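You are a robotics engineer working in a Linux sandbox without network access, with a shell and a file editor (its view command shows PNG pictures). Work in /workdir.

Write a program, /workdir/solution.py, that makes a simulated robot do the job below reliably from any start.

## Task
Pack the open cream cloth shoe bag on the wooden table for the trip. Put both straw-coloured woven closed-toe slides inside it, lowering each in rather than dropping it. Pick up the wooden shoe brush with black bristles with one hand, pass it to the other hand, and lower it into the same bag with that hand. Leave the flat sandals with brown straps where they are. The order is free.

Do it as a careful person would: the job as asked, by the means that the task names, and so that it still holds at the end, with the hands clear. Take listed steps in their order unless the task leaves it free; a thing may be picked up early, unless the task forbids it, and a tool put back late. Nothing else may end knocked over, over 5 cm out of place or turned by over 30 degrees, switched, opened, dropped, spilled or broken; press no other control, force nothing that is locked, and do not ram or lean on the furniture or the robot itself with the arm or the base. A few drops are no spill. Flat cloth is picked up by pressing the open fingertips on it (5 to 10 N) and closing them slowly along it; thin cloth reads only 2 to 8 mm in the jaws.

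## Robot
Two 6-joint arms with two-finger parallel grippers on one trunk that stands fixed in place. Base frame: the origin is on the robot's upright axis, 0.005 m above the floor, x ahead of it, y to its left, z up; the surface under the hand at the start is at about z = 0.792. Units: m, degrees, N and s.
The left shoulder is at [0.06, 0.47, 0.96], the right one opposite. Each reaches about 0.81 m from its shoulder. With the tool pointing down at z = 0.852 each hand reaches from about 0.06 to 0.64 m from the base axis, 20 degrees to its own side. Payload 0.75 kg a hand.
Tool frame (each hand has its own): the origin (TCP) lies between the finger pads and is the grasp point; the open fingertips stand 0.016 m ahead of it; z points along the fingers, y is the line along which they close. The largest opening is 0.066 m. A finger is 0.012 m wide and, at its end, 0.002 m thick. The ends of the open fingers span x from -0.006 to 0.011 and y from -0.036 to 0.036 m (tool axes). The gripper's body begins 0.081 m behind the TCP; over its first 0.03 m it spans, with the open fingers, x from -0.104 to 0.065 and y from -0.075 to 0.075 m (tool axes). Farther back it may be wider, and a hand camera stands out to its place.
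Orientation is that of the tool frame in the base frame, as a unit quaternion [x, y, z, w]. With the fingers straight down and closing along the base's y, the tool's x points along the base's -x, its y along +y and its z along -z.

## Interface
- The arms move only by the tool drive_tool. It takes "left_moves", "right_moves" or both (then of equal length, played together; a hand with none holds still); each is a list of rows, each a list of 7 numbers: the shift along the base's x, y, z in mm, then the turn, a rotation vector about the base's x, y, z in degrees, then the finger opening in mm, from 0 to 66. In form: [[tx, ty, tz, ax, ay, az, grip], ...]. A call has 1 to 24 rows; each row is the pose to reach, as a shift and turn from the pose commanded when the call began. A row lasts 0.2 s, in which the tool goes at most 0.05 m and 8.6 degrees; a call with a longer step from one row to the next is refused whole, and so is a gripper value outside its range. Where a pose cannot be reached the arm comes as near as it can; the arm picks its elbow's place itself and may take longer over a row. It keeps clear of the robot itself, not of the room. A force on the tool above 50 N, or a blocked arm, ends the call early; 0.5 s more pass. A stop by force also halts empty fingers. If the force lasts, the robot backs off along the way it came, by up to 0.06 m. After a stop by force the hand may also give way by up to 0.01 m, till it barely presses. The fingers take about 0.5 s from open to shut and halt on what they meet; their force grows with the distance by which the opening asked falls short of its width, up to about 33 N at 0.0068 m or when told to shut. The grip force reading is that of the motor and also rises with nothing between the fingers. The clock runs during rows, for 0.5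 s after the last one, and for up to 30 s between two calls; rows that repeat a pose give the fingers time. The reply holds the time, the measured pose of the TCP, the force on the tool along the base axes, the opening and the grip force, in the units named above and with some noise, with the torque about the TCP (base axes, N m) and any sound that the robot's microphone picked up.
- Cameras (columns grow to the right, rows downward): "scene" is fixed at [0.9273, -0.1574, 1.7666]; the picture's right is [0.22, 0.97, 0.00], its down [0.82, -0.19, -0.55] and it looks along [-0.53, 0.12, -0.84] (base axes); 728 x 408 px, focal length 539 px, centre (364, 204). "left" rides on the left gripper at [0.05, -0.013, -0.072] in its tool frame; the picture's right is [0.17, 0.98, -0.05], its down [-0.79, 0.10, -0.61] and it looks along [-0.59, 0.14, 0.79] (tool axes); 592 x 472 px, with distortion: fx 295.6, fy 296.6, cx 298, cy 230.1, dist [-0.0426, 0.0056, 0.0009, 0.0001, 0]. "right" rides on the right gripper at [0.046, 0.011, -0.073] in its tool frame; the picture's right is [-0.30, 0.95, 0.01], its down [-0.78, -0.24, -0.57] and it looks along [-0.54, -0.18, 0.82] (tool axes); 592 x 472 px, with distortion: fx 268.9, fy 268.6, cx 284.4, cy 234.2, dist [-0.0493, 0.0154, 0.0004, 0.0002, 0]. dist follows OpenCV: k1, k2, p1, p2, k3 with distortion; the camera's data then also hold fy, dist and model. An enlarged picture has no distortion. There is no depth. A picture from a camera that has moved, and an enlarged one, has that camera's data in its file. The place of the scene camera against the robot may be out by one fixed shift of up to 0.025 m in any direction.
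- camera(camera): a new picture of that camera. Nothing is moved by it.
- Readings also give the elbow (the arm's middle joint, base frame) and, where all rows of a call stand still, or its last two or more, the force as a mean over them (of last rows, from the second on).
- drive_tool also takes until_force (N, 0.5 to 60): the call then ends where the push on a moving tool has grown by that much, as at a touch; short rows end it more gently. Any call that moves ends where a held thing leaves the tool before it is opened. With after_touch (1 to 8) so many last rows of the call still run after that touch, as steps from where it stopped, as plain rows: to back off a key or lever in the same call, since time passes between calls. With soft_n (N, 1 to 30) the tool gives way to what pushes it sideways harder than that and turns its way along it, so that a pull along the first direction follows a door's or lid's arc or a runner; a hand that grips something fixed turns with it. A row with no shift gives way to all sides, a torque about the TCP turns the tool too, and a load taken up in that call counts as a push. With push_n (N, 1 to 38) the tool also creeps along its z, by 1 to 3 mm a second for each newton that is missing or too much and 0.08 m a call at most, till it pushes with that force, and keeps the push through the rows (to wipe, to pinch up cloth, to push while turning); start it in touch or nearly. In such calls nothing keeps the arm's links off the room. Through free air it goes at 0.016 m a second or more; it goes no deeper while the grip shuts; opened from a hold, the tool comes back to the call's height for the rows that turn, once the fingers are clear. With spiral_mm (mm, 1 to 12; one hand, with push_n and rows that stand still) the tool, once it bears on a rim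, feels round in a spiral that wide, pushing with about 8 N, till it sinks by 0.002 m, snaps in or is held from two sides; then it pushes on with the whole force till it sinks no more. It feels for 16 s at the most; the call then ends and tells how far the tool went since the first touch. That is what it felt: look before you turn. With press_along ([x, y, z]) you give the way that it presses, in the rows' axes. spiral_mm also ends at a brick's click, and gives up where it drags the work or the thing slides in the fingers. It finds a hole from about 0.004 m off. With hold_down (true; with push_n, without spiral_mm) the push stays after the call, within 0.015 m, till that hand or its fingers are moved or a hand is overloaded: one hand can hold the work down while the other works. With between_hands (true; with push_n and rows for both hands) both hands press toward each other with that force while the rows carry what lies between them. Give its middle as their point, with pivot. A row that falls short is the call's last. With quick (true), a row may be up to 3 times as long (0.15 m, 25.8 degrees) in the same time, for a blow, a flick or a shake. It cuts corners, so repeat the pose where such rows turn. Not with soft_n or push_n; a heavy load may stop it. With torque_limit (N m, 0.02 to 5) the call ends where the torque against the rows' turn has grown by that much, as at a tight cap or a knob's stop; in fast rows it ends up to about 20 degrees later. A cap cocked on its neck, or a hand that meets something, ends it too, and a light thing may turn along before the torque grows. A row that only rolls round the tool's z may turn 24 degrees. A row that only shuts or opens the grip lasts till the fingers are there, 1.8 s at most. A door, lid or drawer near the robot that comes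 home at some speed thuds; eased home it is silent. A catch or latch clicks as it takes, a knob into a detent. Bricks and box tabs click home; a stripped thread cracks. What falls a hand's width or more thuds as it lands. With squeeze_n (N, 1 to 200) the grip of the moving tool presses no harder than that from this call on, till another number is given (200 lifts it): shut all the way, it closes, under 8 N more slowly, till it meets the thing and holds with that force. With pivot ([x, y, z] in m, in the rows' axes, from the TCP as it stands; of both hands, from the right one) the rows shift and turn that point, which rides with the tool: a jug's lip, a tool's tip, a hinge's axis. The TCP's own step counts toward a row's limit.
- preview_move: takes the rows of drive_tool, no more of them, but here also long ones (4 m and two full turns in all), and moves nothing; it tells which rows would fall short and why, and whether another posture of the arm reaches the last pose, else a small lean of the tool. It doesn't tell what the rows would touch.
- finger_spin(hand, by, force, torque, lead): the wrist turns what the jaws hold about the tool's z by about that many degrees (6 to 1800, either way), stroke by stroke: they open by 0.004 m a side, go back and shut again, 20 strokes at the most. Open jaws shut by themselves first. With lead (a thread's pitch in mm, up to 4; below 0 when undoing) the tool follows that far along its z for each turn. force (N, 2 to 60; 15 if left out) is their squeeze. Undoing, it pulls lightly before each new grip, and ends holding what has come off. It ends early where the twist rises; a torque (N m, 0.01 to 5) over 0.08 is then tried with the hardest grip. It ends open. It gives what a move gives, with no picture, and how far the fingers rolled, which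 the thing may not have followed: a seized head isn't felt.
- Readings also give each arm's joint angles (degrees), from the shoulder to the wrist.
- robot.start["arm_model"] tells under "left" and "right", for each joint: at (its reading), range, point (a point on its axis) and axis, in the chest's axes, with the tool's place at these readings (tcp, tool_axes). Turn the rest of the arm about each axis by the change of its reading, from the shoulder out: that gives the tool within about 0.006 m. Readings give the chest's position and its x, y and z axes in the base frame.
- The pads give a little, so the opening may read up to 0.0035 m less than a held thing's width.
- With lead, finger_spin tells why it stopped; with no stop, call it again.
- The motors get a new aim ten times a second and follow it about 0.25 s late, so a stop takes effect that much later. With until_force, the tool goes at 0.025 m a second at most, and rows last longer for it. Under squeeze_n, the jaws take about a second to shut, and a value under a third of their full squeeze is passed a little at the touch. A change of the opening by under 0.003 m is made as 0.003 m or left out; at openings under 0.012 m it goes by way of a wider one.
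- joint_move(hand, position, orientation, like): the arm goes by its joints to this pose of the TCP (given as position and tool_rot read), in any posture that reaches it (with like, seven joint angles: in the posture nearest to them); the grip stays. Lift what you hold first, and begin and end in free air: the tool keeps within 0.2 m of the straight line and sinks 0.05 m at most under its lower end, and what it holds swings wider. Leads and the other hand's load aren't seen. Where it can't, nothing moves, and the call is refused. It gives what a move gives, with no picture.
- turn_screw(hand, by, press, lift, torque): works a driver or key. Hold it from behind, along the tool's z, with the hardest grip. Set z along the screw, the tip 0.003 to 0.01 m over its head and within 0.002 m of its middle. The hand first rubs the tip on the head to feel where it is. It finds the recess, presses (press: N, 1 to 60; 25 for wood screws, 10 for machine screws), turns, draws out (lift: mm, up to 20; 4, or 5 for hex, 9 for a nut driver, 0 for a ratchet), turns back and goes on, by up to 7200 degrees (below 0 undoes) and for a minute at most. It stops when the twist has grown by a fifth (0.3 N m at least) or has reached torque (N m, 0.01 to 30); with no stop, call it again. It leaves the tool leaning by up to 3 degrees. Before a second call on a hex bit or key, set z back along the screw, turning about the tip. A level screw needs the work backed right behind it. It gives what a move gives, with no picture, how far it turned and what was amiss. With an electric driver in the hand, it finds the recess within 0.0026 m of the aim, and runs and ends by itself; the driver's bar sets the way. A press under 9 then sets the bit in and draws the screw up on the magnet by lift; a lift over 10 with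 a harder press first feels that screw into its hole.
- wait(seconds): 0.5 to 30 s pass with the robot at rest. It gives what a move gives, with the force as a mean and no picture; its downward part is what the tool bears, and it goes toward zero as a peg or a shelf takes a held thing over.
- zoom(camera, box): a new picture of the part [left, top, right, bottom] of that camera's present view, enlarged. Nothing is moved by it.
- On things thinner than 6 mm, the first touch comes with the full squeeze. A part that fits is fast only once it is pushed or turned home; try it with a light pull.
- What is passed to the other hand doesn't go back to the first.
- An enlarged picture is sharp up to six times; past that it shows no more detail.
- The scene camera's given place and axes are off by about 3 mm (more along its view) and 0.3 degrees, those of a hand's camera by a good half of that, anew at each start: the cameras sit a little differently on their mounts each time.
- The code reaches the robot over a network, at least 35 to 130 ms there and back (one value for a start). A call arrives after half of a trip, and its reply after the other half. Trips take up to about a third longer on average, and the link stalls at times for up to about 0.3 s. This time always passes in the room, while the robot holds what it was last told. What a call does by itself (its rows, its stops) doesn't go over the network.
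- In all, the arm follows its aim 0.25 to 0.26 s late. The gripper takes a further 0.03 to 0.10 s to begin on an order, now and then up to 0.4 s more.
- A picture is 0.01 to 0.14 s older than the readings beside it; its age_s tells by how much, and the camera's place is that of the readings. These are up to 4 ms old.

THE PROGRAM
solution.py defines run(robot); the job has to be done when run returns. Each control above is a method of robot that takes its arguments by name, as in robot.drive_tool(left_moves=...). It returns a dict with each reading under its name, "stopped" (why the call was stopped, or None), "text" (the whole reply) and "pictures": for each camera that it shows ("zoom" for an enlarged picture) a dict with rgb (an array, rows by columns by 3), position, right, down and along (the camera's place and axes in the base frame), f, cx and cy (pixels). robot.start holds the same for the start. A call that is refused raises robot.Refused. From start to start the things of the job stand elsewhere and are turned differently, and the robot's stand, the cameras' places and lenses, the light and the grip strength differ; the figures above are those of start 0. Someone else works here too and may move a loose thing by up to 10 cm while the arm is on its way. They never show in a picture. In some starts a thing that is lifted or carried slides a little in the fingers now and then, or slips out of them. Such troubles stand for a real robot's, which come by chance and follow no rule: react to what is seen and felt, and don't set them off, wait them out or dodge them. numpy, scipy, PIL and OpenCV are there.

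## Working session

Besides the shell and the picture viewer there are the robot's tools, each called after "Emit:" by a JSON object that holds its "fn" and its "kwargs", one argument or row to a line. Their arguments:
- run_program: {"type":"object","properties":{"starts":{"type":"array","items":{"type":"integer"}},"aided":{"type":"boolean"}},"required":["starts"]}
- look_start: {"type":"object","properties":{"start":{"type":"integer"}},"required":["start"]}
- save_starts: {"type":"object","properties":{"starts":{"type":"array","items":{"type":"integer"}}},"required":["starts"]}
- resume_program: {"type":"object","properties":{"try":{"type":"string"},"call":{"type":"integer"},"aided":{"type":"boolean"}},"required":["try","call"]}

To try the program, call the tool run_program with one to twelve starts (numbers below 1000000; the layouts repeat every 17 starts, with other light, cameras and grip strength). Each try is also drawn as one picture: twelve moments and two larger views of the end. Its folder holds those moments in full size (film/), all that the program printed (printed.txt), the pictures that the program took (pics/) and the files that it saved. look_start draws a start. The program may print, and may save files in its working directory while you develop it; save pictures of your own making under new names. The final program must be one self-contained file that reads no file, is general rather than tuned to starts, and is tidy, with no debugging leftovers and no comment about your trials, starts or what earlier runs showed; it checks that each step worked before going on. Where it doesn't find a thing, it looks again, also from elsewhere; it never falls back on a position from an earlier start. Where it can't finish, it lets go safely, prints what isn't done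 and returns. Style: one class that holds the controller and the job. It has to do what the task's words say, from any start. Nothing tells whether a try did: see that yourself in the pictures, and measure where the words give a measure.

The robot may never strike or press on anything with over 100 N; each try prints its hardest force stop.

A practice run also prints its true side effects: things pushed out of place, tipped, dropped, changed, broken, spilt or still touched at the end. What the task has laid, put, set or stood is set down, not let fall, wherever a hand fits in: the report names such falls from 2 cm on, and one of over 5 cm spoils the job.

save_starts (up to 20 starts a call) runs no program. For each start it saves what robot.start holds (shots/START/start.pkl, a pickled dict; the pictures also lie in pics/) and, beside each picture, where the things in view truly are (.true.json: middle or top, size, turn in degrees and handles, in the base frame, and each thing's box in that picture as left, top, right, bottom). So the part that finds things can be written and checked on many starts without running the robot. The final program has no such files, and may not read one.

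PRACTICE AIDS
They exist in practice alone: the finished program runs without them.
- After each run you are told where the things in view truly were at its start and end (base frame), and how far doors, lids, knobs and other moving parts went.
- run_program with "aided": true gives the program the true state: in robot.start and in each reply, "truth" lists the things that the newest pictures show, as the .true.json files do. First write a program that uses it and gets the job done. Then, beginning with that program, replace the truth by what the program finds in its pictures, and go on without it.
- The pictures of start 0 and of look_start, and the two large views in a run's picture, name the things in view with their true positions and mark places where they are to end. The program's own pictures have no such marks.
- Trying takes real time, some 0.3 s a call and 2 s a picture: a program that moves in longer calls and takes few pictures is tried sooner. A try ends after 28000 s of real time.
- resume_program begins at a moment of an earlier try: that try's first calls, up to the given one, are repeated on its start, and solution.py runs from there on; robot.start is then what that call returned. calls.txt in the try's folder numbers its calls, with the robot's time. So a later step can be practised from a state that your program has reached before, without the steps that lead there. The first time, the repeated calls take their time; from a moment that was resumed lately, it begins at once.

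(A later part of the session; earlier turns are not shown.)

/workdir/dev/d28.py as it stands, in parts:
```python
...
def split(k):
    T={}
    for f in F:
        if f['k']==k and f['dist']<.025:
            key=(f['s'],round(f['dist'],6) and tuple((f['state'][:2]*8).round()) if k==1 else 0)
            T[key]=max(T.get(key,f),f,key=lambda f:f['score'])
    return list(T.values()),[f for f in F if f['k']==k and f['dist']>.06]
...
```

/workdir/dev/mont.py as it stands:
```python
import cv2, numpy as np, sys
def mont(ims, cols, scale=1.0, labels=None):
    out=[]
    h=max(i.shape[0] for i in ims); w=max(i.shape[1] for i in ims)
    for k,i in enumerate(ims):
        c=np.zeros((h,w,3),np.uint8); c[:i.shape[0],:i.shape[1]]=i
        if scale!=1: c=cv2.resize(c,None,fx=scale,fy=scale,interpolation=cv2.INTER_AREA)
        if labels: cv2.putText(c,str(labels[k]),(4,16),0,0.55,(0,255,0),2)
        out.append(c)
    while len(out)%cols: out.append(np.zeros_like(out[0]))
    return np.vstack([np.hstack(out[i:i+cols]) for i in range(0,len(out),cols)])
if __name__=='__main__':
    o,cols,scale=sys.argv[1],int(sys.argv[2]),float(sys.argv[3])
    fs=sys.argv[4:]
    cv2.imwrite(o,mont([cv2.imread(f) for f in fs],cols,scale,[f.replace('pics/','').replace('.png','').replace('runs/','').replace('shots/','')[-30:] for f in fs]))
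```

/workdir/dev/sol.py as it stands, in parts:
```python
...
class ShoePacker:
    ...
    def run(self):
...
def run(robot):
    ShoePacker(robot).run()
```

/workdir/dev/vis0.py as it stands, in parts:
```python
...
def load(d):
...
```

Emit:
{"fn": "run_program", "kwargs": {
  "starts": [409,410,411,412,413,414,415,416,417]
}}

```text
start 409: the program ran to its end; ended at 493 s after 207 calls; force stops 0; side effects: none; picture: runs/056_start409/film.png
truly, at the start (base frame, m): left woven slide middle [0.316, -0.108, 0.77], turned -33.0 degrees; shoe bag middle [0.569, -0.05, 0.771]; right woven slide middle [0.32, 0.059, 0.77], turned 170.0 degrees; shoe brush middle [0.497, 0.3, 0.758], turned -152.0 degrees
truly, at the end (base frame, m): left woven slide middle [0.532, -0.138, 0.77], turned 90.0 degrees; shoe bag middle [0.568, -0.051, 0.771]; right woven slide middle [0.62, -0.14, 0.77], turned 93.0 degrees; shoe brush middle [0.589, -0.221, 0.781], turned -8.0 degrees; left sandal plait middle [0.524, -0.375, 0.751], its own corners [[0.52, -0.431, 0.75], [0.536, -0.429, 0.75], [0.532, -0.375, 0.75], [0.516, -0.376, 0.75]], 77% lying open; right sandal plait middle [0.528, -0.556, 0.751], its own corners [[0.539, -0.5, 0.75], [0.523, -0.499, 0.75], [0.52, -0.554, 0.75], [0.537, -0.555, 0.75]], 75% lying open
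truly, parts that move: wash case lid turns from 0 (shut) to 110 (open) degrees: -0 at the start, -0 to -0 on the way, -0 at the end

start 410: the program ran to its end; ended at 531 s after 239 calls; force stops 0; side effects: none; picture: runs/056_start410/film.png
truly, at the start (base frame, m): left woven slide middle [0.428, -0.164, 0.747], turned -60.0 degrees; shoe bag middle [0.622, -0.063, 0.751]; right woven slide middle [0.335, 0.173, 0.747], turned 57.0 degrees; shoe brush middle [0.534, 0.323, 0.739], turned -7.0 degrees
truly, at the end (base frame, m): left woven slide middle [0.599, -0.149, 0.747], turned 98.0 degrees; shoe bag middle [0.626, -0.063, 0.751]; right woven slide middle [0.689, -0.141, 0.747], turned 100.0 degrees; shoe brush middle [0.66, -0.229, 0.76], turned 172.0 degrees; lid middle [0.644, 0.473, 0.854], turned -127.0 degrees
truly, parts that move: wash case lid turns from 0 (shut) to 110 (open) degrees: -0 at the start, -0 to -0 on the way, -0 at the end

start 411: the program ran to its end; ended at 628 s after 275 calls; force stops 0; side effects: none; picture: runs/056_start411/film.png
truly, at the start (base frame, m): left woven slide middle [0.353, -0.303, 0.828], turned -118.0 degrees; shoe bag middle [0.658, -0.066, 0.83]; right woven slide middle [0.415, 0.229, 0.828], turned 101.0 degrees; shoe brush middle [0.693, 0.325, 0.816], turned 43.0 degrees
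truly, at the end (base frame, m): left woven slide middle [0.603, -0.157, 0.828], turned 87.0 degrees; shoe bag middle [0.657, -0.067, 0.83]; right woven slide middle [0.7, -0.159, 0.828], turned 90.0 degrees; shoe brush middle [0.674, -0.243, 0.841], turned -2.0 degrees
truly, parts that move: wash case lid turns from 0 (shut) to 110 (open) degrees: -0 at the start, -0 to -0 on the way, -0 at the end

start 412: the program ran to its end; ended at 599 s after 271 calls; force stops 0; side effects: none; picture: runs/056_start412/film.png
truly, at the start (base frame, m): left woven slide middle [0.361, -0.293, 0.836], turned 75.0 degrees; shoe bag middle [0.67, -0.12, 0.841]; right woven slide middle [0.386, 0.129, 0.836], turned 97.0 degrees; shoe brush middle [0.61, 0.278, 0.827], turned -133.0 degrees
truly, at the end (base frame, m): left woven slide middle [0.617, -0.221, 0.837], turned 89.0 degrees; shoe bag middle [0.668, -0.125, 0.841]; right woven slide middle [0.717, -0.224, 0.837], turned 87.0 degrees; shoe brush middle [0.684, -0.31, 0.85], turned 175.0 degrees; lid middle [0.443, -0.572, 0.958], turned -112.0 degrees; lid middle [0.529, 0.497, 1.029], turned 43.0 degrees; deodorant can middle [0.443, -0.572, 0.887], turned -112.0 degrees; water bottle middle [0.529, 0.497, 0.918], turned 43.0 degrees
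truly, parts that move: wash case lid turns from 0 (shut) to 110 (open) degrees: -0 at the start, -0 to -0 on the way, -0 at the end

start 413: the program ran to its end; ended at 606 s after 261 calls; force stops 0; side effects: none; picture: runs/056_start413/film.png
truly, at the start (base frame, m): left woven slide middle [0.341, -0.243, 0.844], turned -106.0 degrees; shoe bag middle [0.647, -0.193, 0.85]; right woven slide middle [0.397, 0.11, 0.844], turned 43.0 degrees; shoe brush middle [0.627, 0.229, 0.837], turned -66.0 degrees
truly, at the end (base frame, m): left woven slide middle [0.591, -0.292, 0.845], turned 85.0 degrees; shoe bag middle [0.637, -0.196, 0.847]; right woven slide middle [0.694, -0.296, 0.845], turned 88.0 degrees; shoe brush middle [0.662, -0.39, 0.859], turned 177.0 degrees
truly, parts that move: wash case lid turns from 0 (shut) to 110 (open) degrees: -0 at the start, -0 to -0 on the way, -0 at the end
While packing the first slide: the slide is no longer where it was

start 414: the program ran to its end; ended at 510 s after 226 calls; force stops 0; side effects: none; picture: runs/056_start414/film.png
truly, at the start (base frame, m): left woven slide middle [0.388, -0.499, 0.844], turned 82.0 degrees; shoe bag middle [0.659, -0.367, 0.85]; right woven slide middle [0.319, -0.122, 0.844], turned 81.0 degrees; shoe brush middle [0.533, 0.053, 0.834], turned 166.0 degrees; travel bottle cap middle [0.388, -0.752, 0.922], turned -12.0 degrees; travel bottle middle [0.388, -0.752, 0.87], turned -12.0 degrees; left sandal plait middle [0.569, -0.717, 0.828], its own corners [[0.558, -0.778, 0.826], [0.576, -0.779, 0.826], [0.578, -0.718, 0.826], [0.56, -0.717, 0.826]], 77% lying open
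truly, at the end (base frame, m): left woven slide middle [0.699, -0.469, 0.845], turned 87.0 degrees; shoe bag middle [0.66, -0.368, 0.849]; right woven slide middle [0.607, -0.467, 0.845], turned 89.0 degrees; shoe brush middle [0.667, -0.567, 0.855], turned -6.0 degrees; travel bottle cap middle [0.388, -0.752, 0.922], turned -12.0 degrees
truly, parts that move: wash case lid turns from 0 (shut) to 110 (open) degrees: -0 at the start, -0 to -0 on the way, -0 at the end
While packing the second slide: the slide is no longer where it was

start 415: the program ran to its end; ended at 589 s after 260 calls; force stops 0; side effects: none; picture: runs/056_start415/film.png
truly, at the start (base frame, m): left woven slide middle [0.33, -0.062, 0.75], turned 173.0 degrees; shoe bag middle [0.578, -0.029, 0.752]; right woven slide middle [0.229, 0.146, 0.75], turned 94.0 degrees; shoe brush middle [0.454, 0.355, 0.738], turned -63.0 degrees; lid middle [0.619, 0.426, 0.857], turned 109.0 degrees
truly, at the end (base frame, m): left woven slide middle [0.523, -0.119, 0.751], turned 86.0 degrees; shoe bag middle [0.566, -0.039, 0.748]; right woven slide middle [0.624, -0.128, 0.751], turned 87.0 degrees; shoe brush middle [0.562, -0.203, 0.761], turned 165.0 degrees; travel bottle cap middle [0.548, 0.549, 0.817], turned -166.0 degrees; lid middle [0.619, 0.426, 0.857], turned 109.0 degrees; left sandal plait middle [0.527, -0.351, 0.732], its own corners [[0.523, -0.407, 0.73], [0.539, -0.406, 0.73], [0.535, -0.351, 0.73], [0.519, -0.352, 0.73]], 77% lying open; travel bottle middle [0.548, 0.549, 0.769], turned -166.0 degrees; right sandal plait middle [0.529, -0.532, 0.732], its own corners [[0.54, -0.476, 0.73], [0.524, -0.475, 0.73], [0.521, -0.53, 0.73],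 [0.537, -0.531, 0.73]], 75% lying open; deodorant can middle [0.619, 0.426, 0.793], turned 109.0 degrees
truly, parts that move: wash case lid turns from 0 (shut) to 110 (open) degrees: -0 at the start, -0 to -0 on the way, -0 at the end

start 416: the program ran to its end; ended at 583 s after 255 calls; force stops 0; side effects: none; picture: runs/056_start416/film.png
truly, at the start (base frame, m): left woven slide middle [0.431, -0.422, 0.837], turned -78.0 degrees; shoe bag middle [0.724, -0.155, 0.841]; right woven slide middle [0.44, -0.124, 0.837], turned -103.0 degrees; shoe brush middle [0.597, 0.23, 0.827], turned 59.0 degrees; trinket box lid middle [0.607, 0.481, 0.889], turned 159.0 degrees; trinket box middle [0.607, 0.481, 0.84], turned 159.0 degrees
truly, at the end (base frame, m): left woven slide middle [0.69, -0.256, 0.837], turned 99.0 degrees; shoe bag middle [0.722, -0.156, 0.841]; right woven slide middle [0.789, -0.254, 0.837], turned 94.0 degrees; shoe brush middle [0.757, -0.344, 0.85], turned 165.0 degrees; lid middle [0.535, -0.642, 1.03], turned -130.0 degrees; trinket box lid middle [0.607, 0.481, 0.889], turned 159.0 degrees; water bottle middle [0.535, -0.642, 0.919], turned -130.0 degrees
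truly, parts that move: wash case lid turns from 0 (shut) to 110 (open) degrees: -0 at the start, -0 to -0 on the way, -0 at the end
While packing the brush: the brush has turned in the fingers

start 417: the program ran to its end; ended at 664 s after 293 calls; force stops 0; side effects: none; picture: runs/056_start417/film.png
truly, at the start (base frame, m): left woven slide middle [0.449, -0.285, 0.821], turned 5.0 degrees; shoe bag middle [0.695, -0.122, 0.825]; right woven slide middle [0.444, 0.172, 0.821], turned -79.0 degrees; shoe brush middle [0.657, 0.212, 0.809], turned 26.0 degrees
truly, at the end (base frame, m): left woven slide middle [0.66, -0.225, 0.821], turned 96.0 degrees; shoe bag middle [0.692, -0.124, 0.824]; right woven slide middle [0.758, -0.221, 0.821], turned 94.0 degrees; shoe brush middle [0.724, -0.326, 0.83], turned 1.0 degrees
truly, parts that move: wash case lid turns from 0 (shut) to 110 (open) degrees: -0 at the start, -0 to -0 on the way, -0 at the end
While packing the second slide: the slide is no longer where it was
```

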